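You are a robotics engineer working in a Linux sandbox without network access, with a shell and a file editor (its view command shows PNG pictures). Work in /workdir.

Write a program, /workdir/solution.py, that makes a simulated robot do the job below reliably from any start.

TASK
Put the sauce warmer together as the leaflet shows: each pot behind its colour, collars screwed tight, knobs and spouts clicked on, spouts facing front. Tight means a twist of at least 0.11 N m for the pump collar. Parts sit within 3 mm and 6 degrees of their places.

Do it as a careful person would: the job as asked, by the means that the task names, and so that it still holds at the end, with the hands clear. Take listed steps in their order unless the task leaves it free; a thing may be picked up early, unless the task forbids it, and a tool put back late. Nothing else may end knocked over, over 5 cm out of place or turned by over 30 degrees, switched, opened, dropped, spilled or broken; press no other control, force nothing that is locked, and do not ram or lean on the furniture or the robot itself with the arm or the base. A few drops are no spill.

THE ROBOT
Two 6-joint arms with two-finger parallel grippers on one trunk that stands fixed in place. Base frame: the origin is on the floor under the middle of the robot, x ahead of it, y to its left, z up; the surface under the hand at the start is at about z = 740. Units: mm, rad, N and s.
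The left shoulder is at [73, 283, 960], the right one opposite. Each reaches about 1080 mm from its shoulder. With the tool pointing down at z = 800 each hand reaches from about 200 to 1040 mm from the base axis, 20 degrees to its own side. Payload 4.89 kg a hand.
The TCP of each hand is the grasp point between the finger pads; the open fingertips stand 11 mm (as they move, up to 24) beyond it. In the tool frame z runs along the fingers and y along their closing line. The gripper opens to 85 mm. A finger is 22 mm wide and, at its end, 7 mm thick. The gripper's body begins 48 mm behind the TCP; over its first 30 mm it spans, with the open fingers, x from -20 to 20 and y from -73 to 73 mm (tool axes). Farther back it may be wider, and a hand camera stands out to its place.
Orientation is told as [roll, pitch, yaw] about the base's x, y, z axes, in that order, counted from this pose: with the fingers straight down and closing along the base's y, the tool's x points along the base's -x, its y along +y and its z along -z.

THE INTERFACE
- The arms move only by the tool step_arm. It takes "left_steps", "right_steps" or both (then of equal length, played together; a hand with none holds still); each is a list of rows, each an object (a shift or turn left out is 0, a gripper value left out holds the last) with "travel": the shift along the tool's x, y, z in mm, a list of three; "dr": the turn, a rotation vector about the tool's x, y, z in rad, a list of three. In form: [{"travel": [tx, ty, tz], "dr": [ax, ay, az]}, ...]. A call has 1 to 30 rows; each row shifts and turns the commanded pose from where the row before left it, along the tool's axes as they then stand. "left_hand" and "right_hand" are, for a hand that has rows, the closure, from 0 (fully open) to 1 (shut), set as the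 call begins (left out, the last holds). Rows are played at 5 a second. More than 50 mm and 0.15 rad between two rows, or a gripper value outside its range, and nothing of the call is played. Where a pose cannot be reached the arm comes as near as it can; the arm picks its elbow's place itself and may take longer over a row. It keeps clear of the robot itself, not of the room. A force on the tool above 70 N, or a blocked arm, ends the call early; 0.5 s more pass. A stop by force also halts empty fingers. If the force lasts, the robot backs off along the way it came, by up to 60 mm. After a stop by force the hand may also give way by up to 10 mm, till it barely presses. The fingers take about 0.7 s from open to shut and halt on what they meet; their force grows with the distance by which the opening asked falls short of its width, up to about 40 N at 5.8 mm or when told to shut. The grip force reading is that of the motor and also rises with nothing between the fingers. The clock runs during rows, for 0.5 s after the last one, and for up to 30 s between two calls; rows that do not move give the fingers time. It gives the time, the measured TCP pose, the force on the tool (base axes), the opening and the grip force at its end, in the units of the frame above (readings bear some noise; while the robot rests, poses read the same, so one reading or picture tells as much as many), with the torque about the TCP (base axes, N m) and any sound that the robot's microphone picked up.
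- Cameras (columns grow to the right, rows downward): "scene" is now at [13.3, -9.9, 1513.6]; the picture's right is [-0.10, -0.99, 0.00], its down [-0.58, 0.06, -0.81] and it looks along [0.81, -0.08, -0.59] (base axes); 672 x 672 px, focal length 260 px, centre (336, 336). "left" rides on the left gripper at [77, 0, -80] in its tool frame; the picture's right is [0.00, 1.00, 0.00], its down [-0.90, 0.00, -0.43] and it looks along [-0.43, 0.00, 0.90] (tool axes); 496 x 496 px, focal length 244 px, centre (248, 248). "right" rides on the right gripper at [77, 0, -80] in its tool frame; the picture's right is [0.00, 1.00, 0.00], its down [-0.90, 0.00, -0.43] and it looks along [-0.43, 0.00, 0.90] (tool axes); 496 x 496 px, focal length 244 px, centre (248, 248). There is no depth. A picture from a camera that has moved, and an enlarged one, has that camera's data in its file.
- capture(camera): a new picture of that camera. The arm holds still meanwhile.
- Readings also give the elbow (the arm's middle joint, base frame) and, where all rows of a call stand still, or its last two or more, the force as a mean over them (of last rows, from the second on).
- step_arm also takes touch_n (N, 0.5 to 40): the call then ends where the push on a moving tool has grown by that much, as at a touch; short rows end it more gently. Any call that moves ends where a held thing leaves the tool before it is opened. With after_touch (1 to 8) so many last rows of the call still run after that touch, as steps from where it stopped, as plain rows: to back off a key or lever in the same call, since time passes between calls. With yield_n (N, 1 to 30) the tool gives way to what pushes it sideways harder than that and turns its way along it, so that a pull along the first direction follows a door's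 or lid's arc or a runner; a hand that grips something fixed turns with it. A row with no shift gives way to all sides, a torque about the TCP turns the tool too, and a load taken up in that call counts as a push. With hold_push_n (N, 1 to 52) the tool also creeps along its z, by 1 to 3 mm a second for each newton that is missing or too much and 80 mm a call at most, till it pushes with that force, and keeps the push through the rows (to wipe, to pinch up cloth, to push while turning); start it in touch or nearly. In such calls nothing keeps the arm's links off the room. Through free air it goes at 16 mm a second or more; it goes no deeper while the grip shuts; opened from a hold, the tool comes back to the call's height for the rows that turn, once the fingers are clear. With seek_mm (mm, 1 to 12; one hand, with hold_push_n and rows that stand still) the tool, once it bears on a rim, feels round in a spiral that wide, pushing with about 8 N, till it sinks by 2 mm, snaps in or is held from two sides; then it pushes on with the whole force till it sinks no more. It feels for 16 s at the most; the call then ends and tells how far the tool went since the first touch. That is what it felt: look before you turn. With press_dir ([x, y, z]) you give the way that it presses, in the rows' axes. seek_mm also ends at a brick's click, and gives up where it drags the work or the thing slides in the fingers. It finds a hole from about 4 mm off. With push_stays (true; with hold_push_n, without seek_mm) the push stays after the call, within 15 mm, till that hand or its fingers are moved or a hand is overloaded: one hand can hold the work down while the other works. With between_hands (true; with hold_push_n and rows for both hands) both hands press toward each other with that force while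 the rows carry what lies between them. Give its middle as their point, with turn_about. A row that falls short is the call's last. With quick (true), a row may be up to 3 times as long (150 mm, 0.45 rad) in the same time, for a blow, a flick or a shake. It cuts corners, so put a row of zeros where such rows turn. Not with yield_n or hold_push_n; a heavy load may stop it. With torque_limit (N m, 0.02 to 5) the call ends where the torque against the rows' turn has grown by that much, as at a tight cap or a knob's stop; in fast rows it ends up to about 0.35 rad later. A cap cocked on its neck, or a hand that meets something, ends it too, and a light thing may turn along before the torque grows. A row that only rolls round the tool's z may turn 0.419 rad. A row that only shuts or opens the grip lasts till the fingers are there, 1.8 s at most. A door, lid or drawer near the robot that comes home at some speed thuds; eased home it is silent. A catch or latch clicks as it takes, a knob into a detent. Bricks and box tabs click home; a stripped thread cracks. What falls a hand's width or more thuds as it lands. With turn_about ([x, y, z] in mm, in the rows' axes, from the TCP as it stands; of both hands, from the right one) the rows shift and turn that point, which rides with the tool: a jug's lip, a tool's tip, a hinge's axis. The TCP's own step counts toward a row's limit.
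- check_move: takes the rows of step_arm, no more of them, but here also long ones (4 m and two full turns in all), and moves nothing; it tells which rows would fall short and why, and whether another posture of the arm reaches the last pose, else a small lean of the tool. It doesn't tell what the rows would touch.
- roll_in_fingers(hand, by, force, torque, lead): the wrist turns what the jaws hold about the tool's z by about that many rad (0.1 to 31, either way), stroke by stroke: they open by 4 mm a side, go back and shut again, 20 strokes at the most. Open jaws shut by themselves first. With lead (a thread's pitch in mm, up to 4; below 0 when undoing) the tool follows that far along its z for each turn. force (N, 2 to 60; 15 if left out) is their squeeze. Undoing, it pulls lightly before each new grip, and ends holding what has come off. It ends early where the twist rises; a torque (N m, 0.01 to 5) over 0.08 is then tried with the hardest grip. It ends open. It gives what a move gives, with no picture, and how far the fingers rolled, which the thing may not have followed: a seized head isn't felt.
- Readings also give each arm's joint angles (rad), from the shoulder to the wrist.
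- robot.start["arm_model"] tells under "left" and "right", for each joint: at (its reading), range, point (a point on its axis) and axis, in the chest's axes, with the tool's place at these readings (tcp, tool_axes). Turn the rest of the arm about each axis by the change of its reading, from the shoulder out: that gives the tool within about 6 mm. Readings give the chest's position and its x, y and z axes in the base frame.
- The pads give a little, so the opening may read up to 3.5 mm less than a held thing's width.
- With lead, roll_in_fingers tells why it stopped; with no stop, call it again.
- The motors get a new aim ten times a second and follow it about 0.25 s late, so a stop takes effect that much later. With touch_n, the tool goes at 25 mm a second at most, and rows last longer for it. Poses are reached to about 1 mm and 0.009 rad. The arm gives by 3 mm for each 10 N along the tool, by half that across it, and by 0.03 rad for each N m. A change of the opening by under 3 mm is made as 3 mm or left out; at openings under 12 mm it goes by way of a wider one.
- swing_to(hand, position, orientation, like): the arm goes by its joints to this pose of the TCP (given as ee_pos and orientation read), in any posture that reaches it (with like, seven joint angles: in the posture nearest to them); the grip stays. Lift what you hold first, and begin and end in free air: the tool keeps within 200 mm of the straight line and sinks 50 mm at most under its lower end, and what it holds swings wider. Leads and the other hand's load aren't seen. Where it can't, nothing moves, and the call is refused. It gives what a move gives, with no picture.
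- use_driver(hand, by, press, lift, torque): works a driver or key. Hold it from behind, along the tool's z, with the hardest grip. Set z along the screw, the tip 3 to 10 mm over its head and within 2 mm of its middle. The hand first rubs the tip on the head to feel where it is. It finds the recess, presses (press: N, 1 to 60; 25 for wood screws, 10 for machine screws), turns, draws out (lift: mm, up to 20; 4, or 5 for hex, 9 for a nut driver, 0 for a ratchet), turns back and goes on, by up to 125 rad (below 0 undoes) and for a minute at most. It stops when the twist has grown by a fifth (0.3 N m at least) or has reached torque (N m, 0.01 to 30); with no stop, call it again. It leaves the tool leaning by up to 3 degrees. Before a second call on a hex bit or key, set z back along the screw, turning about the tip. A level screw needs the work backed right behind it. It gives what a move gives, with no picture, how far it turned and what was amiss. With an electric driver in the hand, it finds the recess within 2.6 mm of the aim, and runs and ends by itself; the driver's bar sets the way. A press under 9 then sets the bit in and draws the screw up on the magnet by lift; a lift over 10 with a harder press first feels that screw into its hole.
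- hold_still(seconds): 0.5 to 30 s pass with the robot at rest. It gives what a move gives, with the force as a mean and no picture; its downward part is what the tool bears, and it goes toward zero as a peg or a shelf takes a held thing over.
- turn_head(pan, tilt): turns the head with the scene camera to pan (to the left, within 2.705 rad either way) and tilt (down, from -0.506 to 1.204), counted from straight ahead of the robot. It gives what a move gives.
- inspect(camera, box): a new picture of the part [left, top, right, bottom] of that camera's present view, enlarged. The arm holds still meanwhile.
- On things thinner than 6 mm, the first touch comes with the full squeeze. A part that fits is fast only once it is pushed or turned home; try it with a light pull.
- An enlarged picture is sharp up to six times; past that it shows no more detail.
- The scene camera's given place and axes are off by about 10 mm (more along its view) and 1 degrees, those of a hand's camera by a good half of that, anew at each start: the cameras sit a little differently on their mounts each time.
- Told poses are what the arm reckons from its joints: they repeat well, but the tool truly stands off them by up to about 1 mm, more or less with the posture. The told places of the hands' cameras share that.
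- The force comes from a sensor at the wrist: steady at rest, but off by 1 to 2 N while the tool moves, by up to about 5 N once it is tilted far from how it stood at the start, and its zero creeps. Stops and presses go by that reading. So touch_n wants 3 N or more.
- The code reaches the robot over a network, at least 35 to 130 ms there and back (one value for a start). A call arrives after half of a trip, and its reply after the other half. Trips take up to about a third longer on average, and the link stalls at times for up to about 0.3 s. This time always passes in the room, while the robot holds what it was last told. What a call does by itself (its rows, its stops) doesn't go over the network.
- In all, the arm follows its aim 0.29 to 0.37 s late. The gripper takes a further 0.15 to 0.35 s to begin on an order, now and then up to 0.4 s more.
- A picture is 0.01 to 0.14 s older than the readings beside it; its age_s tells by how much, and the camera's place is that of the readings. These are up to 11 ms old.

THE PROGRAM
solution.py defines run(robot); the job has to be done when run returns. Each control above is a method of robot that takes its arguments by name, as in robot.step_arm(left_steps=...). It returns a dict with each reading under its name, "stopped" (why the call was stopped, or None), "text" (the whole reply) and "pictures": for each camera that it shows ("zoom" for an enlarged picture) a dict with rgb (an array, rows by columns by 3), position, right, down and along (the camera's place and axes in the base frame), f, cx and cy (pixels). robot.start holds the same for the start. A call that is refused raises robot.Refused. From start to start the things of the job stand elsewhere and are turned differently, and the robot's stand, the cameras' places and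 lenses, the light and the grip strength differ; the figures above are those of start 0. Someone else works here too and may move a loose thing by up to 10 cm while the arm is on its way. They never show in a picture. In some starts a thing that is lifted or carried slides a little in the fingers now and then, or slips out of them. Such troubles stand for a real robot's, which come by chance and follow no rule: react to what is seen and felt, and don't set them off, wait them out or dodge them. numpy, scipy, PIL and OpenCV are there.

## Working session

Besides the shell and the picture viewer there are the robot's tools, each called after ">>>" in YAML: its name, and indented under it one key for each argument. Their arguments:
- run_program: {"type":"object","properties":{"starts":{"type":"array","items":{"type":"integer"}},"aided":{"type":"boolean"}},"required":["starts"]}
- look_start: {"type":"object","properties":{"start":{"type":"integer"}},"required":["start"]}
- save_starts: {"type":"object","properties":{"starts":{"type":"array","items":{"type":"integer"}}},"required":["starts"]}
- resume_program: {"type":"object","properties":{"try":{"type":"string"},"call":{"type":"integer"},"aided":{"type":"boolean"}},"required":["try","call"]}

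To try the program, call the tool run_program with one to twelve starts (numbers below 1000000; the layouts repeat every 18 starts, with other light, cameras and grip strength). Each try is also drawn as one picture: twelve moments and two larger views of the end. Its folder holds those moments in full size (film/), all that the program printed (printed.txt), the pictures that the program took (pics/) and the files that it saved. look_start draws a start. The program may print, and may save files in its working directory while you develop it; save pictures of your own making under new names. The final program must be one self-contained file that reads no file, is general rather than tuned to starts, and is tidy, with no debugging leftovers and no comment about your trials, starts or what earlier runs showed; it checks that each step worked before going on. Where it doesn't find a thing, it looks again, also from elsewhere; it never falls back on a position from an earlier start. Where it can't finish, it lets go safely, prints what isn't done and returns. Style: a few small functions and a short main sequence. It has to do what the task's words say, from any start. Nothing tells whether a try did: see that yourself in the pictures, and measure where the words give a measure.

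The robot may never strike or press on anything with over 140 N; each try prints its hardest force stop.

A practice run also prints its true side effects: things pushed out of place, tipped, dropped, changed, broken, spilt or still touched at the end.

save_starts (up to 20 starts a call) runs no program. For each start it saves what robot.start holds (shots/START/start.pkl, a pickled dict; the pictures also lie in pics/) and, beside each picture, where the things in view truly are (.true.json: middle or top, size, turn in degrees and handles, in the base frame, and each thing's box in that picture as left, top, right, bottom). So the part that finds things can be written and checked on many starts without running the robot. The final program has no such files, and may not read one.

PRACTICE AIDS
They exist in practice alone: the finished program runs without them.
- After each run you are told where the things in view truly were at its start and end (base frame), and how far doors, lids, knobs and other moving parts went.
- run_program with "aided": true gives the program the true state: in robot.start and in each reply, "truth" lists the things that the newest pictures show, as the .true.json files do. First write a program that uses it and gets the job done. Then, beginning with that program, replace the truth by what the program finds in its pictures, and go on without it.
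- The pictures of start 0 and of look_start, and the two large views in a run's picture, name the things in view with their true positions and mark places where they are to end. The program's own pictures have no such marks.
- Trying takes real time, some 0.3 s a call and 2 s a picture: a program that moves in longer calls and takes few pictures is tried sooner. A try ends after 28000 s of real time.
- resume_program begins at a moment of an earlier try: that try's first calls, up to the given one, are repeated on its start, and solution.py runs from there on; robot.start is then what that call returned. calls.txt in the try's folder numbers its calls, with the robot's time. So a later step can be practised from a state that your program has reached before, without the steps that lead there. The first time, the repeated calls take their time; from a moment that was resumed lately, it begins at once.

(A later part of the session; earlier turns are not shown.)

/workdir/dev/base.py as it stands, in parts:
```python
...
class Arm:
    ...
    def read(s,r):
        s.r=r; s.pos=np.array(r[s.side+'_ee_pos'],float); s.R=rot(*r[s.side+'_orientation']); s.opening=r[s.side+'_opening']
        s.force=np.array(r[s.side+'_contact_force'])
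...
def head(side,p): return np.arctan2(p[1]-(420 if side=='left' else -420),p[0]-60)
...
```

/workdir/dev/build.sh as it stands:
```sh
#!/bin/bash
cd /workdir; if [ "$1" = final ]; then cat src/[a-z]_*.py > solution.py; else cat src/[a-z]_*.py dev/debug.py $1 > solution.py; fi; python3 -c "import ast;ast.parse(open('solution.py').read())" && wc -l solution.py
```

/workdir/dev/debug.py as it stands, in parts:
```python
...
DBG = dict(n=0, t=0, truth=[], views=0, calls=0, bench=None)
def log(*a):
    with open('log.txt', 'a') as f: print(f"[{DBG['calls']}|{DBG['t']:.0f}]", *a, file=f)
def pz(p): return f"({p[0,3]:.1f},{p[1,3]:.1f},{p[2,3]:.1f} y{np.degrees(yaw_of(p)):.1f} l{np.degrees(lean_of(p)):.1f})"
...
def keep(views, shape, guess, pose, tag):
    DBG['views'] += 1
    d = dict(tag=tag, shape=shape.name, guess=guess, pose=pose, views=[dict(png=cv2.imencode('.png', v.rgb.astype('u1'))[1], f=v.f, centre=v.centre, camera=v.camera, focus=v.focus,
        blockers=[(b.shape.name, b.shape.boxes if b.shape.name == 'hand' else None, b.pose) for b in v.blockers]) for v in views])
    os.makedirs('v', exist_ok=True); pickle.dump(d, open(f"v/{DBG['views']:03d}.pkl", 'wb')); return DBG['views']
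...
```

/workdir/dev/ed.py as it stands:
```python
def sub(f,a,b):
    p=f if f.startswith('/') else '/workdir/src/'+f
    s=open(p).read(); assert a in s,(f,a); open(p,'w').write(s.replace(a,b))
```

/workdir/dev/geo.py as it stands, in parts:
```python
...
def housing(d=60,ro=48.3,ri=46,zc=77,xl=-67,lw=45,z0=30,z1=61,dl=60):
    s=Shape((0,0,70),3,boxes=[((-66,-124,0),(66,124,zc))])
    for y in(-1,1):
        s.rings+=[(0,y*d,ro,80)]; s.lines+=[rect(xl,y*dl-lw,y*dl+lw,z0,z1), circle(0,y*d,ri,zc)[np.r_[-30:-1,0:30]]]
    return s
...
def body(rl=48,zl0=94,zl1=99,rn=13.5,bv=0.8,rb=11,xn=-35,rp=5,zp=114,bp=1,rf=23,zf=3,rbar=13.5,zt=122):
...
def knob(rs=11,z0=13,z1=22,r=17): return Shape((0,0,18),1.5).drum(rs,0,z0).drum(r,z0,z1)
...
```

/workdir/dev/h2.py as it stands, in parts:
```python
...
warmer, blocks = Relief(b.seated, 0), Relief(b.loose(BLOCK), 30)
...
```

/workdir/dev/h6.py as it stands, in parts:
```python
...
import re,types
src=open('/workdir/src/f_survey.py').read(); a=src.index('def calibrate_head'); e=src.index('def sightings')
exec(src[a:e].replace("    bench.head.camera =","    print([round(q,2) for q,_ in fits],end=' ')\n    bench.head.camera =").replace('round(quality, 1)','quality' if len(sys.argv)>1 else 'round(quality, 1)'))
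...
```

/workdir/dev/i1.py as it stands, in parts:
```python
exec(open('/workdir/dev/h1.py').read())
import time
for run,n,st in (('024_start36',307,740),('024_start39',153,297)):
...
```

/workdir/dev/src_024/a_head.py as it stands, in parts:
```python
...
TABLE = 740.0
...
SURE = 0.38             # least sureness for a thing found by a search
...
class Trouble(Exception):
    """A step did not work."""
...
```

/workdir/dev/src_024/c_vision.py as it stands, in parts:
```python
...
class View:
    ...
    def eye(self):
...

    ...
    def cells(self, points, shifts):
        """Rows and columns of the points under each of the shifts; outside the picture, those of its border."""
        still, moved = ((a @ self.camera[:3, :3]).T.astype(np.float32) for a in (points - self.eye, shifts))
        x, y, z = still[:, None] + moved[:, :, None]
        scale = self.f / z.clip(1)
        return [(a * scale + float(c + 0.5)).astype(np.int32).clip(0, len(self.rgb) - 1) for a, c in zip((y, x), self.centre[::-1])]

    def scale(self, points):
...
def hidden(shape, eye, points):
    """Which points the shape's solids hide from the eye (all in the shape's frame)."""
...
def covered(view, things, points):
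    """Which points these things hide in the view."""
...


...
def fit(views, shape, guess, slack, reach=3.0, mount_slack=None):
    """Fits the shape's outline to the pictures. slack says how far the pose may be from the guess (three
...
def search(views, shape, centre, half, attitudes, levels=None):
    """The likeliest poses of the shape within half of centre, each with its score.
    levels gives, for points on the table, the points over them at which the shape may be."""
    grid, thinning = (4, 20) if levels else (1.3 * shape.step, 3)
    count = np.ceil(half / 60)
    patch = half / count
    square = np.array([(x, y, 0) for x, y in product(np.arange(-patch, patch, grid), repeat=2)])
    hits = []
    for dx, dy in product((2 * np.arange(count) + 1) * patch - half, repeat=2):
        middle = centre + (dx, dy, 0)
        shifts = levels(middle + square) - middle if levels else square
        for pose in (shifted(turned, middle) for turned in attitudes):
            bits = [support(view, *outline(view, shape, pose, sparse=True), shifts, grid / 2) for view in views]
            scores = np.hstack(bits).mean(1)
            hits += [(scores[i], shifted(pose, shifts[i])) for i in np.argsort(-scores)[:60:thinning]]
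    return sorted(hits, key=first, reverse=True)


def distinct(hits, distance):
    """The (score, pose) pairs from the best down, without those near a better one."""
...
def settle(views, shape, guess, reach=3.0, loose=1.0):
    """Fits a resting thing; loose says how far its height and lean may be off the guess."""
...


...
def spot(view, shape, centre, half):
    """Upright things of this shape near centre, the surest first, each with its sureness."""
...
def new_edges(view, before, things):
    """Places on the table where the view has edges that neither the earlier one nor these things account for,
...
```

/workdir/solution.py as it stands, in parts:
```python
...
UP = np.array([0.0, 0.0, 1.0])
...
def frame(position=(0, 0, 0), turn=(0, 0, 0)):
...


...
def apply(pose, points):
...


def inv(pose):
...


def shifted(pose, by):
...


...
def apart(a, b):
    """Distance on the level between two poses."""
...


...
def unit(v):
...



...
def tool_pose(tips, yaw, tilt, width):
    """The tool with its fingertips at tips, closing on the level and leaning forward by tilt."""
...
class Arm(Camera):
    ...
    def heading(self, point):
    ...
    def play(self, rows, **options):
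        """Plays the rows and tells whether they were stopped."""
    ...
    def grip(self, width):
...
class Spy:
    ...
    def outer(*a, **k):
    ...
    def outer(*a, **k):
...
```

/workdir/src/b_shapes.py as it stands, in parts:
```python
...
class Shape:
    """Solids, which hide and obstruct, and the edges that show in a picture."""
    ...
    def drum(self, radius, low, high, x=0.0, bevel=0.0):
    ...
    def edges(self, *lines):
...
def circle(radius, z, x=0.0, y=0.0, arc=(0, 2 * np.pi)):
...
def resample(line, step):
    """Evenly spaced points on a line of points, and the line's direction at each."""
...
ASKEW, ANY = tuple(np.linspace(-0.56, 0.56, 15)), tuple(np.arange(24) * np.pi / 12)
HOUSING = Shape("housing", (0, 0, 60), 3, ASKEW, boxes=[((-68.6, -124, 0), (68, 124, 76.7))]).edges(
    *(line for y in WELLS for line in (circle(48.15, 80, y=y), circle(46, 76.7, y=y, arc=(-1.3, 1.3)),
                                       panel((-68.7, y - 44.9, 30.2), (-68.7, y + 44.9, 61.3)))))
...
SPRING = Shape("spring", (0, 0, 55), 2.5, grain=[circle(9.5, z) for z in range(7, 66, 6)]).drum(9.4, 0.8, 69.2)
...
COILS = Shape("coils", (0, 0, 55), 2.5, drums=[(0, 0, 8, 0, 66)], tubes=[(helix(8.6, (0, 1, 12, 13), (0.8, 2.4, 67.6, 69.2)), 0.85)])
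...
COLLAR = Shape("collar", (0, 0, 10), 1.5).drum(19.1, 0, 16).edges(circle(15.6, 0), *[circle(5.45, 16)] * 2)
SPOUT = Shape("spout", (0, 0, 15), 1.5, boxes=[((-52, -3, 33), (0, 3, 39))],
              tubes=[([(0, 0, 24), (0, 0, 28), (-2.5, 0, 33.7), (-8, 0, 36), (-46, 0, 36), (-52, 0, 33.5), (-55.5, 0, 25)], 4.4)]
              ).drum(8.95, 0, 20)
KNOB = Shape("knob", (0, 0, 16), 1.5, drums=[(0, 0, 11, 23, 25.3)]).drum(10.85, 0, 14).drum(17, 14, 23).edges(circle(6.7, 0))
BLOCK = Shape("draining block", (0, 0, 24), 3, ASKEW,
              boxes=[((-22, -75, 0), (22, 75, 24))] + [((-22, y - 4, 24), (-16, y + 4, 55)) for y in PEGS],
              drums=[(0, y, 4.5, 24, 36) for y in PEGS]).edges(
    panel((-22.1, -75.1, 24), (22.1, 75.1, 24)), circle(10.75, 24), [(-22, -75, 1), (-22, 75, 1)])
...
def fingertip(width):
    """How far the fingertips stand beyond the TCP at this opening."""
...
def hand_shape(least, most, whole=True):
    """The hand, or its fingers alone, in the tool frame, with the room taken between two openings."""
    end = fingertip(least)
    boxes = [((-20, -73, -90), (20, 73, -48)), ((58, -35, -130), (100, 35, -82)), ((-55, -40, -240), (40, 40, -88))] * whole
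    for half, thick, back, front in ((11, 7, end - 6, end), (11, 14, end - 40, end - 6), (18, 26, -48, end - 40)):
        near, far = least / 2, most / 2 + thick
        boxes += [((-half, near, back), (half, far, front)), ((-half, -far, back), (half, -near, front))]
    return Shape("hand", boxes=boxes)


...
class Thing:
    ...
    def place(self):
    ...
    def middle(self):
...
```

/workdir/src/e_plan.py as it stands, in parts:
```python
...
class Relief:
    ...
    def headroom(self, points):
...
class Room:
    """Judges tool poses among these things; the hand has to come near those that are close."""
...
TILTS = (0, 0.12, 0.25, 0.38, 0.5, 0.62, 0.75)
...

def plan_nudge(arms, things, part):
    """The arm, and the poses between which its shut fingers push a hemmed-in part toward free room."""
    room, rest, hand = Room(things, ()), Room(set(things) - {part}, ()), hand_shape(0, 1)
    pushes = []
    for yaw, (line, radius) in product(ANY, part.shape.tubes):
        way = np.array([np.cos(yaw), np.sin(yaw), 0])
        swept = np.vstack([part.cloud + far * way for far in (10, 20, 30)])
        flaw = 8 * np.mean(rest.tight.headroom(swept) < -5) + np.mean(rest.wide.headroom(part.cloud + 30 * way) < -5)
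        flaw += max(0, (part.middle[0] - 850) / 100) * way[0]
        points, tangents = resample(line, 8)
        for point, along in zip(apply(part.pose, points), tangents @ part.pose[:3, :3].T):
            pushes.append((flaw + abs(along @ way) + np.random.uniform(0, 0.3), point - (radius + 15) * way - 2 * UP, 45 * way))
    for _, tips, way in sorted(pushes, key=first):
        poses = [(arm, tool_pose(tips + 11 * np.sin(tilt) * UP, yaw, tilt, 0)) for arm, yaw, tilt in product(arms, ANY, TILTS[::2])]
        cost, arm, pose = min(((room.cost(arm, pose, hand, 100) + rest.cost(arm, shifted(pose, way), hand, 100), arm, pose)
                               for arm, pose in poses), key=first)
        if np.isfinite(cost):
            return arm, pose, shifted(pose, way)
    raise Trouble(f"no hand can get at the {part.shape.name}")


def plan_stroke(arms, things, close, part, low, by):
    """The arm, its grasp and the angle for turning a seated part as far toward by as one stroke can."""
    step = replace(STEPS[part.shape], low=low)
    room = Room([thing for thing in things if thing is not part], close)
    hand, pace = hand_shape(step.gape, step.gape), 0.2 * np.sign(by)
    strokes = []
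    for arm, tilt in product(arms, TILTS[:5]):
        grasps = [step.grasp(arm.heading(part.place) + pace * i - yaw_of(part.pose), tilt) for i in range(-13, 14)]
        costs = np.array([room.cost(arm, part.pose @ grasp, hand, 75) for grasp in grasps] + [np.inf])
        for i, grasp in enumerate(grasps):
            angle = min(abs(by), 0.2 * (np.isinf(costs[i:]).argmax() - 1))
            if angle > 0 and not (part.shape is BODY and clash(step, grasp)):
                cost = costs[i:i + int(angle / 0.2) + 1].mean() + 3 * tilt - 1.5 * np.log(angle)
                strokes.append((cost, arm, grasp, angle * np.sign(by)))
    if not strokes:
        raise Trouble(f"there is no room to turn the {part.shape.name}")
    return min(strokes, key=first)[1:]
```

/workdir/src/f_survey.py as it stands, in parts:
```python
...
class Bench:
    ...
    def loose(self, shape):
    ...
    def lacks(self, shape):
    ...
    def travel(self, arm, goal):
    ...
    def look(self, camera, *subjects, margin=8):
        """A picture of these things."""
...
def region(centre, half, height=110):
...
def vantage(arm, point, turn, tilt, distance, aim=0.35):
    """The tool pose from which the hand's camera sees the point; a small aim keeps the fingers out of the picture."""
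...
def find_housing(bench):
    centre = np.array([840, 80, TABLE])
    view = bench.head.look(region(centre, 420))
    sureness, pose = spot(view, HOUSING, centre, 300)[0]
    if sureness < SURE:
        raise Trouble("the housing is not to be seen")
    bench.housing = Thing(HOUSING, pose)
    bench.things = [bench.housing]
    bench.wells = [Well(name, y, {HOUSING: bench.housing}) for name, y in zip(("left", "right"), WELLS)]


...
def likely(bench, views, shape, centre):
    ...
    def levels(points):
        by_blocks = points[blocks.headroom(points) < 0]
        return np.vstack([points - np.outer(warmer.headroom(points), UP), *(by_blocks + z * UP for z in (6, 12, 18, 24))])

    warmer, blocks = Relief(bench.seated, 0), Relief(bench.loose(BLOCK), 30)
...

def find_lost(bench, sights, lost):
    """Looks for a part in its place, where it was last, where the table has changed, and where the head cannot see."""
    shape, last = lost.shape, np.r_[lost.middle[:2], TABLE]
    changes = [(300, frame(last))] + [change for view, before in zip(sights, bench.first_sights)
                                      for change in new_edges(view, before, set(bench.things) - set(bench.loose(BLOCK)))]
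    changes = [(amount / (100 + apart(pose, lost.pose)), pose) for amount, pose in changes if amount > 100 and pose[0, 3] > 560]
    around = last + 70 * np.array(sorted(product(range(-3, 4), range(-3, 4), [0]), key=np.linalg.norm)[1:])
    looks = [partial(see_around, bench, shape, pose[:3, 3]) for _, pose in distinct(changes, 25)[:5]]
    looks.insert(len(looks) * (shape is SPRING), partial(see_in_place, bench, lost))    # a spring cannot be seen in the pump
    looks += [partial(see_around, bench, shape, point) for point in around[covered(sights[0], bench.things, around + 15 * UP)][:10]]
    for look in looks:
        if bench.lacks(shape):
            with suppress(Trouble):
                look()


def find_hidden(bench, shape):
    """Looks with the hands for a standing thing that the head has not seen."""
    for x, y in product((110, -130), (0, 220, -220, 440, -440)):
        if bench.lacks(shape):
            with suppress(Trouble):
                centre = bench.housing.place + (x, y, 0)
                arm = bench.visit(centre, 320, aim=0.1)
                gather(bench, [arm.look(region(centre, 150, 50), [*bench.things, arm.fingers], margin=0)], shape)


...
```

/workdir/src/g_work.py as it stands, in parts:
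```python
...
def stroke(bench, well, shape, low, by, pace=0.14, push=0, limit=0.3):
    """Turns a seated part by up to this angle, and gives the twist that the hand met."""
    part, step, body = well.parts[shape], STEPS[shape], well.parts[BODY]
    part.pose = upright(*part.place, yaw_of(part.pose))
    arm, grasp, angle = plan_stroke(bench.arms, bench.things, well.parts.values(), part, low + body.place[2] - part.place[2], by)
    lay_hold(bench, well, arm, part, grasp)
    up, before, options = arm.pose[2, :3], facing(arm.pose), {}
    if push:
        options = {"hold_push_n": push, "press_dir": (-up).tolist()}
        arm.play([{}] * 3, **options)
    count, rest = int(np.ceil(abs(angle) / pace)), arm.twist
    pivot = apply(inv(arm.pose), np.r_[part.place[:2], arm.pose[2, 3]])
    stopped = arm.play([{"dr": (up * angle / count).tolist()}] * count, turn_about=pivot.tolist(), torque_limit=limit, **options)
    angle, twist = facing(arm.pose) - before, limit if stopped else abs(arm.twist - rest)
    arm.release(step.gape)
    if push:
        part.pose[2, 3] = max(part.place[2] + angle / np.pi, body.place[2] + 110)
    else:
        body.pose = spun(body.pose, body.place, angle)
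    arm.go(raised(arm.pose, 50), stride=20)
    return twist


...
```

>>> resume_program:
  try: "024_start36"
  call: 775
  aided: true

```text
start 36: the program crashed; ended at 1399 s after 2 calls; force stops 0; side effects: none; picture: runs/027_start36/film.png
truly, at the start (base frame, mm): sauce warmer housing middle [811.0, 67.0, 780.0], turned -93.0 degrees; brown sauce pot middle [838.0, -174.0, 790.0], turned -8.0 degrees; pump body middle [955.0, 479.0, 801.0], turned -169.0 degrees; pump spring middle [782.0, 273.0, 775.0], turned 81.0 degrees; plunger middle [729.0, 293.0, 786.0], turned -93.0 degrees; orange sauce pot middle [895.0, 273.0, 790.0], turned -92.0 degrees; pump body middle [987.0, -325.0, 801.0], turned -73.0 degrees; pump spring middle [825.0, -324.0, 775.0], turned 171.0 degrees; plunger middle [732.0, -180.0, 786.0], turned -100.0 degrees; pump collar middle [692.0, 165.0, 748.0], turned -90.0 degrees; spout middle [706.0, 346.0, 785.0], turned -93.0 degrees; pump knob middle [628.0, 160.0, 753.0], turned -137.0 degrees; pump collar middle [644.0, 38.0, 748.0], turned -68.0 degrees; spout middle [698.0, -227.0, 785.0], turned -100.0 degrees; pump knob middle [695.0, -46.0, 753.0], turned -79.0 degrees; draining block middle [732.0, -180.0, 768.0], turned -100.0 degrees
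truly, at the end (base frame, mm): sauce warmer housing middle [811.0, 67.0, 780.0], turned -93.0 degrees; brown sauce pot middle [815.0, 126.0, 802.0], turned 4.0 degrees; pump body middle [814.0, 125.0, 819.0], turned -94.0 degrees; orange sauce pot middle [808.0, 7.0, 802.0], turned -130.0 degrees; pump body middle [807.0, 7.0, 819.0], turned -92.0 degrees; pump collar middle [807.0, 7.0, 876.0], turned -74.0 degrees; spout middle [719.0, 374.0, 748.0], turned 135.0 degrees; pump knob middle [628.0, 160.0, 753.0], turned -137.0 degrees; pump collar middle [814.0, 125.0, 876.0], turned -58.0 degrees; spout middle [698.0, -226.0, 785.0], turned -100.0 degrees; pump knob middle [695.0, -46.0, 753.0], turned -79.0 degrees; draining block middle [729.0, 292.0, 768.0], turned -93.0 degrees
Traceback (most recent call last):
  File "solution.py", line 1683, in run
    try: _run(Spy(robot))
         ~~~~^^^^^^^^^^^^
  File "solution.py", line 1560, in run
    bench = Bench(robot)
  File "solution.py", line 1715, in Bench
    robot.start = dict(b, time_s=t, pictures=dict(left=a['pictures']['left'], right=b['pictures']['right'])); return _Bench2(robot)
                                                                                                                     ~~~~~~~^^^^^^^
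  File "solution.py", line 1680, in Bench
    DBG['bench'] = _Bench(robot); return DBG['bench']
                   ~~~~~~^^^^^^^
  File "solution.py", line 875, in __init__
    self.arms = [Arm(robot, "left"), Arm(robot, "right")]
                 ~~~^^^^^^^^^^^^^^^
  File "solution.py", line 546, in __init__
    self.note(robot.start)
    ~~~~~~~~~^^^^^^^^^^^^^
  File "solution.py", line 550, in note
    turn = Rotation.from_euler("xyz", reply[self.name + "_orientation"]).as_rotvec()
                                      ~~~~~^^^^^^^^^^^^^^^^^^^^^^^^^^^^
KeyError: 'left_orientation'
```

```bash
cd /workdir && sed -i 's/robot.start = dict(b, time_s=t/robot.start = dict(robot.start, time_s=t/' dev/mkresume.py && python3 dev/mkresume.py 024_start36:775 024_start39:345 && dev/build.sh dev/x_resume.py
```

```text
1725 solution.py
```

>>> resume_program:
  try: "024_start39"
  call: 345
  aided: true

```text
start 39: the program ran to its end; ended at 762 s after 75 calls; force stops 0; side effects: none; picture: runs/028_start39/film.png
truly, at the start (base frame, mm): sauce warmer housing middle [861.0, 172.0, 780.0], turned -79.0 degrees; brown sauce pot middle [877.0, -53.0, 790.0], turned 67.0 degrees; pump body middle [907.0, 559.0, 801.0], turned 152.0 degrees; pump spring middle [617.0, 431.0, 775.0], turned -72.0 degrees; plunger middle [794.0, 466.0, 786.0], turned -88.0 degrees; orange sauce pot middle [902.0, 378.0, 790.0], turned -93.0 degrees; pump body middle [746.0, -262.0, 801.0], turned -121.0 degrees; pump spring middle [681.0, -150.0, 775.0], turned 23.0 degrees; plunger middle [756.0, -61.0, 786.0], turned -97.0 degrees; pump collar middle [654.0, 201.0, 748.0], turned -117.0 degrees; spout middle [766.0, 517.0, 785.0], turned -88.0 degrees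; pump knob middle [636.0, 262.0, 753.0], turned -80.0 degrees; pump collar middle [633.0, 78.0, 748.0], turned 24.0 degrees; spout middle [724.0, -109.0, 785.0], turned -97.0 degrees; pump knob middle [655.0, 5.0, 753.0], turned -60.0 degrees; draining block middle [756.0, -61.0, 768.0], turned -97.0 degrees
truly, at the end (base frame, mm): sauce warmer housing middle [861.0, 172.0, 780.0], turned -79.0 degrees; brown sauce pot middle [849.0, 231.0, 802.0], turned 8.0 degrees; pump body middle [850.0, 231.0, 819.0], turned -78.0 degrees; plunger middle [850.0, 230.0, 874.0], turned -102.0 degrees; orange sauce pot middle [873.0, 114.0, 802.0], turned -59.0 degrees; pump body middle [873.0, 114.0, 819.0], turned -77.0 degrees; plunger middle [873.0, 113.0, 874.0], turned 91.0 degrees; pump collar middle [654.0, 201.0, 748.0], turned -117.0 degrees; spout middle [766.0, 517.0, 785.0], turned -88.0 degrees; pump knob middle [636.0, 262.0, 753.0], turned -80.0 degrees; pump collar middle [633.0, 78.0, 748.0], turned 24.0 degrees; spout middle [724.0, -109.0, 785.0], turned -97.0 degrees; pump knob middle [655.0, 5.0, 753.0], turned -60.0 degrees
```

>>> resume_program:
  try: "024_start36"
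  call: 775
  aided: true

```text
start 36: the program ran to its end; ended at 1638 s after 75 calls; force stops 0; side effects: none; picture: runs/029_start36/film.png
truly, at the start (base frame, mm): sauce warmer housing middle [811.0, 67.0, 780.0], turned -93.0 degrees; brown sauce pot middle [838.0, -174.0, 790.0], turned -8.0 degrees; pump body middle [955.0, 479.0, 801.0], turned -169.0 degrees; pump spring middle [782.0, 273.0, 775.0], turned 81.0 degrees; plunger middle [729.0, 293.0, 786.0], turned -93.0 degrees; orange sauce pot middle [895.0, 273.0, 790.0], turned -92.0 degrees; pump body middle [987.0, -325.0, 801.0], turned -73.0 degrees; pump spring middle [825.0, -324.0, 775.0], turned 171.0 degrees; plunger middle [732.0, -180.0, 786.0], turned -100.0 degrees; pump collar middle [692.0, 165.0, 748.0], turned -90.0 degrees; spout middle [706.0, 346.0, 785.0], turned -93.0 degrees; pump knob middle [628.0, 160.0, 753.0], turned -137.0 degrees; pump collar middle [644.0, 38.0, 748.0], turned -68.0 degrees; spout middle [698.0, -227.0, 785.0], turned -100.0 degrees; pump knob middle [695.0, -46.0, 753.0], turned -79.0 degrees; draining block middle [732.0, -180.0, 768.0], turned -100.0 degrees
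truly, at the end (base frame, mm): sauce warmer housing middle [811.0, 67.0, 780.0], turned -93.0 degrees; brown sauce pot middle [815.0, 126.0, 802.0], turned 4.0 degrees; pump body middle [816.0, 125.0, 819.0], turned -93.0 degrees; plunger middle [816.0, 126.0, 874.0], turned -108.0 degrees; orange sauce pot middle [808.0, 7.0, 802.0], turned -130.0 degrees; pump body middle [807.0, 7.0, 819.0], turned -92.0 degrees; pump collar middle [807.0, 7.0, 876.0], turned -74.0 degrees; spout middle [756.0, 128.0, 878.0], turned -93.0 degrees; pump knob middle [628.0, 160.0, 753.0], turned -137.0 degrees; pump collar middle [816.0, 125.0, 876.0], turned -58.0 degrees; spout middle [698.0, -226.0, 785.0], turned -100.0 degrees; pump knob middle [695.0, -46.0, 753.0], turned -79.0 degrees
```

```bash
cd /workdir && for r in 028_start39 029_start36; do echo == $r; grep -E "leaflet|nudge|TROUBLE|see_around|> pick_up|> set_down|install|END" runs/$r/log.txt | cut -c1-190; done
```

```text
== 028_start39
[6|587] leaflet 1 (982.6,189.2,740.1 y0.0 l0.0) [1.0, 0.37, 0.63, 0.48]
[13|601]   see_around plunger 3 at [970. -28.] (1018.0,-41.2,751.6 y158.7 l94.7) sure 0.65 noted 26s  | T d(-0.6,0.7,-0.9) y-26 l95
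[13|601] > install plunger right
[13|601] > nudge (1018.0,-41.2,751.6 y158.7 l94.7)
[13|601]   nudge right [944.   7. 748.] [  0. -45.   0.] facing 1.31 tilt 0.50
[24|643]   see_around plunger 4 at [981. -50.] (1015.6,-22.5,751.4 y-153.9 l94.8) sure 0.60 noted 24s  | T d(-0.3,0.6,-0.1) y20 l95
[24|643] > pick_up right cost 2.5 tilt 0.90 world 0.75 w10 at [-0. -0. 38.] yaw 0.46 spin None (1015.6,-22.5,751.4 y-153.9 l94.8)
[33|666] > set_down 
[48|697]   see_around plunger 8 at [682.  57.] (681.5,57.2,740.1 y-0.1 l0.0) sure 0.74 noted 28s  | T d(-0.5,0.2,0.6) y170 l0
[48|697] > pick_up left cost 0.1 tilt 0.12 world 0.12 w10 at [-0.  0. 60.] yaw -0.53 spin 0.0 (681.5,57.2,740.1 y-0.1 l0.0)
[75|762] END
== 029_start36
[6|1404] leaflet 1 (968.6,64.3,739.8 y-2.2 l0.0) [0.96, 0.39, 0.79, 0.38]
[14|1416]   see_around spout 4 at [720. 380.] (750.3,377.3,754.0 y37.4 l104.0) sure 0.52 noted 41s  | T d(0.2,-0.5,-1.0) y-135 l105
[14|1416] > install spout left
[14|1416] > nudge (750.3,377.3,754.0 y37.4 l104.0)
[14|1416]   nudge left [770. 375. 756.] [-43.  12.   0.] facing -2.36 tilt 0.50
[26|1476]   see_around spout 5 at [714. 390.] (723.1,393.1,753.5 y54.5 l103.5) sure 0.56 noted 43s  | T d(0.9,-0.7,0.9) y-124 l105
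[26|1476] > pick_up left cost 3.2 tilt 0.61 world -1.20 w18 at [ 0. -2. 10.] yaw 2.52 spin None (723.1,393.1,753.5 y54.5 l103.5)
[35|1523] > set_down 
[50|1558]   see_around spout 10 at [ 737. -176.] (729.4,-178.3,753.6 y-151.8 l26.2) sure 0.49 noted 52s  | T d(-0.6,0.6,-1.8) y-155 l26
[50|1558] > pick_up right cost 2.5 tilt 0.12 world 0.47 w9 at [-0.  0. 26.] yaw -2.70 spin 0.0 (729.4,-178.3,753.6 y-151.8 l26.2)
[75|1638] END
```

```bash
cd /workdir && cat > /tmp/e4.py <<'EOF'
exec(open('/workdir/dev/ed.py').read())
sub('f_survey.py', '''    centre = np.array([840, 80, TABLE])
    view = bench.head.look(region(centre, 420))
    sureness, pose = spot(view, HOUSING, centre, 300)[0]
    if sureness < SURE:
        raise Trouble("the housing is not to be seen")
''', '''    """Searches the table with the head, and if need be with each hand."""
    centre = np.array([840, 80, TABLE])
    for camera in (bench.head, *bench.arms):
        if camera in bench.arms:
            bench.travel(camera, vantage(camera, centre, 0, 0.15, 550, aim=0.1))
        sureness, pose = spot(camera.look(region(centre, 420)), HOUSING, centre, 300)[0]
        if sureness > SURE:
            break
    else:
        raise Trouble("the housing is not to be seen")
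''')
EOF
python3 /tmp/e4.py; awk 'length>120{print FILENAME": "FNR": "length": "$0}' src/*.py
```

```text
src/b_shapes.py: 103: 133: COILS = Shape("coils", (0, 0, 55), 2.5, drums=[(0, 0, 8, 0, 66)], tubes=[(helix(8.6, (0, 1, 12, 13), (0.8, 2.4, 67.6, 69.2)), 0.85)])
src/b_shapes.py: 107: 129:               tubes=[([(0, 0, 24), (0, 0, 28), (-2.5, 0, 33.7), (-8, 0, 36), (-46, 0, 36), (-52, 0, 33.5), (-55.5, 0, 25)], 4.4)]
src/b_shapes.py: 109: 125: KNOB = Shape("knob", (0, 0, 16), 1.5, drums=[(0, 0, 11, 23, 25.3)]).drum(10.85, 0, 14).drum(17, 14, 23).edges(circle(6.7, 0))
src/b_shapes.py: 127: 124:     boxes = [((-20, -73, -90), (20, 73, -48)), ((58, -35, -130), (100, 35, -82)), ((-55, -40, -240), (40, 40, -88))] * whole
src/c_vision.py: 26: 132:         return [(a * scale + float(c + 0.5)).astype(np.int32).clip(0, len(self.rgb) - 1) for a, c in zip((y, x), self.centre[::-1])]
src/c_vision.py: 60: 121:         result |= (np.maximum(middle - half, ends.min(0)).clip(0) < np.minimum(middle + half, ends.max(0)).clip(None, 1))
src/c_vision.py: 74: 131:         curves += [resample(line + radius * (near * unit(np.cross(side, along)) + way * np.sqrt(1 - near ** 2) * unit(side)), step)
src/c_vision.py: 83: 129:     return np.any([hidden(thing.shape, apply(inv(thing.pose), view.eye), apply(inv(thing.pose), points)) for thing in things], 0)
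src/c_vision.py: 119: 123:         quality, pose = max((fit(views, COILS, guess @ frame(turn=yaw * UP), slack, reach) for yaw in ANY[::3]), key=first)
src/c_vision.py: 222: 123:     for score, pose in distinct(search([view], shape, centre, half, [frame(turn=yaw * UP) for yaw in shape.yaws]), 15)[:4]:
src/e_plan.py: 191: 128:             pushes.append((flaw + abs(along @ way) + np.random.uniform(0, 0.3), point - (radius + 15) * way - 2 * UP, 45 * way))
src/e_plan.py: 193: 132:         poses = [(arm, tool_pose(tips + 11 * np.sin(tilt) * UP, yaw, tilt, 0)) for arm, yaw, tilt in product(arms, ANY, TILTS[::2])]
src/e_plan.py: 194: 123:         cost, arm, pose = min(((room.cost(arm, pose, hand, 100) + rest.cost(arm, shifted(pose, way), hand, 100), arm, pose)
src/f_survey.py: 160: 123:             quality, _ = fit([view], HOUSING, housing.pose, np.zeros(6), reach, mount_slack=(15, 15, 15, 0.02, 0.02, 0.02))
src/f_survey.py: 172: 131:     fits = [max((settle([view], shape, block.pose @ frame(seat), reach, loose=0) for seat in seats for reach in (3, 7)), key=first)
src/f_survey.py: 184: 122:         return (solid.headroom(points) < -5) | (pierced.headroom(points) < -5) & (cdist(points[:, :2], holes).min(1) > 13)
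src/f_survey.py: 204: 122:         return np.vstack([points - np.outer(warmer.headroom(points), UP), *(by_blocks + z * UP for z in (6, 12, 18, 24))])
src/f_survey.py: 231: 126:         tipped = (frame(part.middle, turn) @ shifted(part.pose, -part.middle) for turn in 0.15 * np.r_[np.eye(3), -np.eye(3)])
src/f_survey.py: 256: 121:                                       for change in new_edges(view, before, set(bench.things) - set(bench.loose(BLOCK)))]
src/f_survey.py: 257: 128:     changes = [(amount / (100 + apart(pose, lost.pose)), pose) for amount, pose in changes if amount > 100 and pose[0, 3] > 560]
src/f_survey.py: 260: 125:     looks.insert(len(looks) * (shape is SPRING), partial(see_in_place, bench, lost))    # a spring cannot be seen in the pump
src/f_survey.py: 261: 132:     looks += [partial(see_around, bench, shape, point) for point in around[covered(sights[0], bench.things, around + 15 * UP)][:10]]
src/g_work.py: 81: 121:         poses += [(np.random.uniform(6, 7) + 4 * abs(pose[0, 2]), pose) for pose in (stand @ tipped for stand in stands)]
src/g_work.py: 232: 121:     poses = [(arm, tool_pose(knob.place + 45 * UP, arm.heading(knob.place), tilt, 0) @ frame((-min(9, 60 * tilt), 0, 0)))
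src/g_work.py: 262: 129:     arm, grasp, angle = plan_stroke(bench.arms, bench.things, well.parts.values(), part, low + body.place[2] - part.place[2], by)
src/g_work.py: 270: 129:     stopped = arm.play([{"dr": (up * angle / count).tolist()}] * count, turn_about=pivot.tolist(), torque_limit=limit, **options)
src/g_work.py: 355: 123:     """Does the action. After a trouble it looks at everything again, every other time with a new grip, and starts anew."""
```

```bash
cd /workdir && cat > /tmp/e5.py <<'EOF'
exec(open('/workdir/dev/ed.py').read())
B,C,E,F,G='b_shapes.py','c_vision.py','e_plan.py','f_survey.py','g_work.py'
sub(B,'''drums=[(0, 0, 8, 0, 66)], tubes=[(helix''','''drums=[(0, 0, 8, 0, 66)],
              tubes=[(helix''')
sub(B,'''SPOUT = Shape("spout", (0, 0, 15), 1.5, boxes=[((-52, -3, 33), (0, 3, 39))],
              tubes=[([(0, 0, 24), (0, 0, 28), (-2.5, 0, 33.7), (-8, 0, 36), (-46, 0, 36), (-52, 0, 33.5), (-55.5, 0, 25)], 4.4)]
              ).drum(8.95, 0, 20)
''','''PIPE = [(0, 0, 24), (0, 0, 28), (-2.5, 0, 33.7), (-8, 0, 36), (-46, 0, 36), (-52, 0, 33.5), (-55.5, 0, 25)]
SPOUT = Shape("spout", (0, 0, 15), 1.5, boxes=[((-52, -3, 33), (0, 3, 39))], tubes=[(PIPE, 4.4)]).drum(8.95, 0, 20)
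''')
sub(B,'''.drum(10.85, 0, 14).drum(17, 14, 23).edges(circle(6.7, 0))
''','''.drum(10.85, 0, 14).drum(17, 14, 23)
KNOB.edges(circle(6.7, 0))
''')
sub(B,'''    end = fingertip(least)
    boxes = [((-20, -73, -90), (20, 73, -48)), ((58, -35, -130), (100, 35, -82)), ((-55, -40, -240), (40, 40, -88))] * whole
''','''    body = [((-20, -73, -90), (20, 73, -48)), ((58, -35, -130), (100, 35, -82)), ((-55, -40, -240), (40, 40, -88))]
    boxes, end = body if whole else [], fingertip(least)
''')
sub(C,'''        scale = self.f / z.clip(1)
        return [(a * scale + float(c + 0.5)).astype(np.int32).clip(0, len(self.rgb) - 1) for a, c in zip((y, x), self.centre[::-1])]
''','''        scale, last = self.f / z.clip(1), len(self.rgb) - 1
        return [(a * scale + float(c + 0.5)).astype(np.int32).clip(0, last) for a, c in zip((y, x), self.centre[::-1])]
''')
sub(C,'''result |= (np.maximum(middle - half, ends.min(0)).clip(0) < np.minimum(middle + half, ends.max(0)).clip(None, 1))''',
      '''result |= np.maximum(middle - half, ends.min(0)).clip(0) < np.minimum(middle + half, ends.max(0)).clip(None, 1)''')
sub(C,'''        curves += [resample(line + radius * (near * unit(np.cross(side, along)) + way * np.sqrt(1 - near ** 2) * unit(side)), step)
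                   for way in (1, -1)]
''','''        ahead, aside = near * unit(np.cross(side, along)), np.sqrt(1 - near ** 2) * unit(side)
        curves += [resample(line + radius * (ahead + way * aside), step) for way in (1, -1)]
''')
sub(C,'''    return np.any([hidden(thing.shape, apply(inv(thing.pose), view.eye), apply(inv(thing.pose), points)) for thing in things], 0)
''','''    return np.any([hidden(thing.shape, apply(inv(thing.pose), view.eye), apply(inv(thing.pose), points))
                   for thing in things], 0)
''')
sub(C,'''        quality, pose = max((fit(views, COILS, guess @ frame(turn=yaw * UP), slack, reach) for yaw in ANY[::3]), key=first)
''','''        fits = [fit(views, COILS, guess @ frame(turn=yaw * UP), slack, reach) for yaw in ANY[::3]]
        quality, pose = max(fits, key=first)
''')
sub(C,'''    hits = []
    for score, pose in distinct(search([view], shape, centre, half, [frame(turn=yaw * UP) for yaw in shape.yaws]), 15)[:4]:
''','''    hits, turns = [], [frame(turn=yaw * UP) for yaw in shape.yaws]
    for score, pose in distinct(search([view], shape, centre, half, turns), 15)[:4]:
''')
s=open('/workdir/src/'+E).read(); a=s.index('def plan_nudge'); b=s.index('def plan_stroke')
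s=s[:a]+'''def pushes(room, part):
    """Ways to push a part toward free room, each with its flaw and the point at which the fingertips begin."""
    for yaw, (line, radius) in product(ANY, part.shape.tubes):
        way = np.array([np.cos(yaw), np.sin(yaw), 0])
        swept = [part.cloud + far * way for far in (10, 20, 30)]
        flaw = 8 * np.mean(room.tight.headroom(np.vstack(swept)) < -5) + np.mean(room.wide.headroom(swept[-1]) < -5)
        flaw += max(0, (part.middle[0] - 850) / 100) * way[0]    # a far part should come nearer
        points, tangents = resample(line, 8)
        for point, along in zip(apply(part.pose, points), tangents @ part.pose[:3, :3].T):
            yield flaw + abs(along @ way) + np.random.uniform(0, 0.3), point - (radius + 15) * way - 2 * UP, 45 * way


def plan_nudge(arms, things, part):
    """The arm, and the poses between which its shut fingers push a part that is hemmed in."""
    before, after, hand = Room(things, ()), Room(set(things) - {part}, ()), hand_shape(0, 1)
    for _, tips, way in sorted(pushes(after, part), key=first):
        poses = [tool_pose(tips + 11 * np.sin(tilt) * UP, yaw, tilt, 0) for yaw, tilt in product(ANY, TILTS[::2])]
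        nudges = [(before.cost(arm, pose, hand, 100) + after.cost(arm, shifted(pose, way), hand, 100), arm, pose)
                  for arm, pose in product(arms, poses)]
        cost, arm, pose = min(nudges, key=first)
        if np.isfinite(cost):
            return arm, pose, shifted(pose, way)
    raise Trouble(f"no hand can get at the {part.shape.name}")


'''+s[b:]
open('/workdir/src/'+E,'w').write(s)
sub(F,'''            quality, _ = fit([view], HOUSING, housing.pose, np.zeros(6), reach, mount_slack=(15, 15, 15, 0.02, 0.02, 0.02))
''','''            quality, _ = fit([view], HOUSING, housing.pose, np.zeros(6), reach,
                             mount_slack=(15, 15, 15, 0.02, 0.02, 0.02))
''')
sub(F,'''    fits = [max((settle([view], shape, block.pose @ frame(seat), reach, loose=0) for seat in seats for reach in (3, 7)), key=first)
            for block in blocks]
''','''    fits = [max((settle([view], shape, block.pose @ frame(seat), reach, loose=0)
                 for seat, reach in product(seats, (3, 7))), key=first) for block in blocks]
''')
sub(F,'''        return (solid.headroom(points) < -5) | (pierced.headroom(points) < -5) & (cdist(points[:, :2], holes).min(1) > 13)
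''','''        beside_holes = cdist(points[:, :2], holes).min(1) > 13
        return (solid.headroom(points) < -5) | (pierced.headroom(points) < -5) & beside_holes
''')
sub(F,'''        by_blocks = points[blocks.headroom(points) < 0]
        return np.vstack([points - np.outer(warmer.headroom(points), UP), *(by_blocks + z * UP for z in (6, 12, 18, 24))])
''','''        on_blocks = [points[blocks.headroom(points) < 0] + z * UP for z in (6, 12, 18, 24)]
        return np.vstack([points - np.outer(warmer.headroom(points), UP), *on_blocks])
''')
sub(F,'''        tipped = (frame(part.middle, turn) @ shifted(part.pose, -part.middle) for turn in 0.15 * np.r_[np.eye(3), -np.eye(3)])
''','''        turns = 0.15 * np.r_[np.eye(3), -np.eye(3)]
        tipped = (frame(part.middle, turn) @ shifted(part.pose, -part.middle) for turn in turns)
''')
s=open('/workdir/src/'+F).read(); a=s.index('def find_lost'); b=s.index('def find_hidden')
s=s[:a]+'''def whereabouts(bench, sights, lost):
    """Where a lost part may lie: where it was last or the table has changed, and where the head cannot see."""
    last, known = np.r_[lost.middle[:2], TABLE], set(bench.things) - set(bench.loose(BLOCK))
    changes = [(300, frame(last))]
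    for view, before in zip(sights, bench.first_sights):
        changes += [(area, pose) for area, pose in new_edges(view, before, known) if area > 100 and pose[0, 3] > 560]
    ranked = distinct([(area / (100 + apart(pose, lost.pose)), pose) for area, pose in changes], 25)
    around = last + 70 * np.array(sorted(product(range(-3, 4), range(-3, 4), [0]), key=np.linalg.norm)[1:])
    return [pose[:3, 3] for _, pose in ranked[:5]], around[covered(sights[0], bench.things, around + 15 * UP)][:10]


def find_lost(bench, sights, lost):
    """Looks for a part in its place and wherever it may lie. A spring does not show in the pump, so that comes later."""
    seen, unseen = ([partial(see_around, bench, lost.shape, point) for point in points]
                    for points in whereabouts(bench, sights, lost))
    in_place = [partial(see_in_place, bench, lost)]
    for look in (seen + in_place if lost.shape is SPRING else in_place + seen) + unseen:
        if bench.lacks(lost.shape):
            with suppress(Trouble):
                look()


'''+s[b:]
s=s.replace('"""Looks for a part in its place and wherever it may lie. A spring does not show in the pump, so that comes later."""','"""Looks for a part in its place and wherever it may lie; a spring, which the pump hides, first elsewhere."""')
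open('/workdir/src/'+F,'w').write(s)
sub(G,'''        poses += [(np.random.uniform(6, 7) + 4 * abs(pose[0, 2]), pose) for pose in (stand @ tipped for stand in stands)]
''','''        poses += [(np.random.uniform(6, 7) + 4 * abs(pose[0, 2]), pose) for pose in np.reshape(stands, (-1, 4, 4)) @ tipped]
'''.replace("for pose in np.reshape(stands, (-1, 4, 4)) @ tipped]","\n                  for pose in (stand @ tipped for stand in stands)]").replace("pose) \n","pose)\n"))
sub(G,'''    poses = [(arm, tool_pose(knob.place + 45 * UP, arm.heading(knob.place), tilt, 0) @ frame((-min(9, 60 * tilt), 0, 0)))
''','''    over = knob.place + 45 * UP
    poses = [(arm, tool_pose(over, arm.heading(over), tilt, 0) @ frame((-min(9, 60 * tilt), 0, 0)))
''')
sub(G,'''    arm, grasp, angle = plan_stroke(bench.arms, bench.things, well.parts.values(), part, low + body.place[2] - part.place[2], by)
''','''    low += body.place[2] - part.place[2]
    arm, grasp, angle = plan_stroke(bench.arms, bench.things, well.parts.values(), part, low, by)
''')
sub(G,'''    """Turns a seated part by up to this angle, and gives the twist that the hand met."""''',
      '''    """Turns a seated part by up to this angle, the fingertips low mm over the pump's foot; gives the twist met."""''')
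sub(G,'''    stopped = arm.play([{"dr": (up * angle / count).tolist()}] * count, turn_about=pivot.tolist(), torque_limit=limit, **options)
''','''    rows = [{"dr": (up * angle / count).tolist()}] * count
    stopped = arm.play(rows, turn_about=pivot.tolist(), torque_limit=limit, **options)
''')
sub(G,'''"""Does the action. After a trouble it looks at everything again, every other time with a new grip, and starts anew."""''',
      '''"""Does the action. After a trouble it looks at everything and starts anew, every other time with a new grip."""''')
for f in sorted(__import__('glob').glob('/workdir/src/*.py')):
    s=open(f).read().strip('\n')+'\n'
    open(f,'w').write(s if 'a_head' in f else '\n\n'+s)
EOF
python3 /tmp/e5.py; awk 'length>120{print FILENAME": "FNR": "length": "$0}' src/*.py; dev/build.sh final; grep -n -B3 -A2 "^# ------" solution.py | head -70; OMP_NUM_THREADS=1 python3 dev/i1.py | grep -v housing
cat > dev/names.py <<'EOF'
import ast,builtins,symtable
src=open('/workdir/solution.py').read(); top=symtable.symtable(src,'s','exec'); G={s.get_name() for s in top.get_symbols() if s.is_assigned() or s.is_imported() or s.is_namespace()}
used=set()
def walk(t):
    for s in t.get_symbols():
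        if s.is_referenced() and (s.is_global() or t is top):
            used.add(s.get_name())
            if s.get_name() not in G and not hasattr(builtins,s.get_name()): print('undefined',s.get_name(),t.get_name())
        if t.get_type()=='function' and s.is_local() and not s.is_referenced() and s.get_name()!='_' and not any(s.get_name() in [x.get_name() for x in c.get_symbols()] for c in t.get_children()): print('unused local',s.get_name(),t.get_name())
    for c in t.get_children(): walk(c)
walk(top); print('unused globals',G-used)
attrs={n.attr for n in ast.walk(ast.parse(src)) if isinstance(n,ast.Attribute)}
print('unused methods',[f.name for c in ast.parse(src).body if isinstance(c,ast.ClassDef) for f in c.body if isinstance(f,ast.FunctionDef) and f.name not in attrs])
EOF
python3 dev/names.py
```

```text
1598 solution.py
21-    """A step did not work."""
22-
23-
24:# ---------------------------------------------------------------- poses (4 x 4 matrices)
25-
26-def frame(position=(0, 0, 0), turn=(0, 0, 0)):
--
88-    return v / np.maximum(np.linalg.norm(v, axis=-1, keepdims=True), 1e-9)
89-
90-
91:# ---------------------------------------------------------------- shapes (mm, foot at the origin, front toward -x)
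92-
93-@dataclass(eq=False)
--
240-        return self.cloud.mean(0)
241-
242-
243:# ---------------------------------------------------------------- seeing
244-
245-class View:
--
516-        self.camera = told_camera(self.picture)
517-
518-
519:# ---------------------------------------------------------------- the arms
520-
521-def tool_pose(tips, yaw, tilt, width):
--
648-        return pose @ inv(self.hold)
649-
650-
651:# ---------------------------------------------------------------- planning
652-
653-class Relief:
--
869-    return min(strokes, key=first)[1:]
870-
871-
872:# ---------------------------------------------------------------- the bench and what stands on it
873-
874-@dataclass(eq=False)
--
1211-    bench.places = [upright(*(a + b) / 2) for a, b in combinations_with_replacement(middles, 2)]
1212-
1213-
1214:# ---------------------------------------------------------------- fetching the parts
1215-
1216-def confirm(bench, view, part):
--
1376-    raise Trouble(f"no hand can bring the {step.shape.name} to its place")
1377-
1378-
1379:# ---------------------------------------------------------------- fitting the parts
1380-
1381-def see_pump(bench, cameras, well, *shapes):
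--
1550-        aim_spout(bench, well)
1551-
1552-
1553:# ---------------------------------------------------------------- the job
1554-
1555-def back_off(bench):
024_start36 left [692. 382. 747.] [43. 12.  0.] facing -0.79 tilt 0.5 part (750.2,377.3,754.3 y38.0 l104.5) [736. 385. 750.] 6.4s
024_start36 left [770. 375. 756.] [-43.  12.   0.] facing -2.36 tilt 0.5 part (750.2,377.3,754.3 y38.0 l104.5) [736. 385. 750.] 5.2s
024_start36 left [713. 392. 753.] [43. 12.  0.] facing -0.52 tilt 0.75 part (750.2,377.3,754.3 y38.0 l104.5) [736. 385. 750.] 4.4s
024_start39 right [976. -34. 752.] [-32.  32.   0.] facing 0.79 tilt 0.75 part (1018.1,-41.5,751.4 y169.0 l94.4) [981. -28. 748.] 5.7s
024_start39 right [976. -34. 752.] [-32.  32.   0.] facing 0.79 tilt 0.75 part (1018.1,-41.5,751.4 y169.0 l94.4) [981. -28. 748.] 5.6s
024_start39 right [967. -31. 752.] [-32.  32.   0.] facing 0.79 tilt 0.75 part (1018.1,-41.5,751.4 y169.0 l94.4) [981. -28. 748.] 5.3s
unused local x solids
unused local y solids
unused local radius solids
unused local step sampled
unused local self attitudes
unused local .0 genexpr
unused local scale cells
unused local last cells
unused local .0 genexpr
unused local ahead outline
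unused local aside outline
unused local .0 genexpr
unused local view covered
unused local points covered
unused local across match_edges
unused local along match_edges
unused local .0 genexpr
unused local xy edge_evidence
unused local power edge_evidence
unused local disc edge_evidence
unused local .0 genexpr
unused local .0 genexpr
unused local shifts search
unused local pose search
unused local .0 genexpr
unused local .0 genexpr
unused local .0 genexpr
unused local .0 genexpr
unused local .0 genexpr
unused local .0 genexpr
unused local close __init__
unused local relief route
unused local bow route
unused local there plan_transfer
unused local here plan_transfer
unused local rise plan_transfer
unused local opened plan_transfer
unused local opening plan_transfer
unused local tilt plan_transfer
unused local side plan_transfer
unused local .0 genexpr
unused local room plan_rest
unused local hand plan_rest
unused local before plan_nudge
unused local hand plan_nudge
unused local tips plan_nudge
unused local room plan_stroke
unused local hand plan_stroke
unused local pace plan_stroke
unused local .0 genexpr
unused local shape loose
unused local taken loose
unused local .0 genexpr
unused local shape gone
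unused local part besides
unused local distance visit
unused local turn visit
unused local aim visit
unused local .0 genexpr
unused local .0 genexpr
unused local .0 genexpr
unused local .0 genexpr
unused local taken have_room
unused local least gather
unused local .0 genexpr
unused local .0 genexpr
unused local .0 genexpr
unused local .0 genexpr
unused local distance rests
unused local relief rests
unused local .0 genexpr
unused local .0 genexpr
unused local .0 genexpr
unused local well unlikeness
unused local .0 genexpr
unused local .0 genexpr
unused local .0 genexpr
unused local over press_knob
unused globals {'run'}
unused methods []
```

```bash
cd /workdir && cat > dev/x_nat.py <<'EOF'
DBG['most'] = 12; DBG['cap'] = 3200; DBG['blind'] = int(np.random.default_rng().choice([0, 0, 0, 1, 2]))
_spot = spot
def spot(view, shape, centre, half):
    r = _spot(view, shape, centre, half)
    if shape is HOUSING and half == 300:
        log('housing', keep([view], shape, r[0][1], r[0][1], 'housing'), pz(r[0][1]), [round(float(s), 2) for s, _ in r], 'blind', DBG['blind'])
        if DBG['blind'] > 0: DBG['blind'] -= 1; return [(0, r[0][1])]
    return r
EOF
dev/build.sh dev/x_nat.py
```

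```text
1730 solution.py
```

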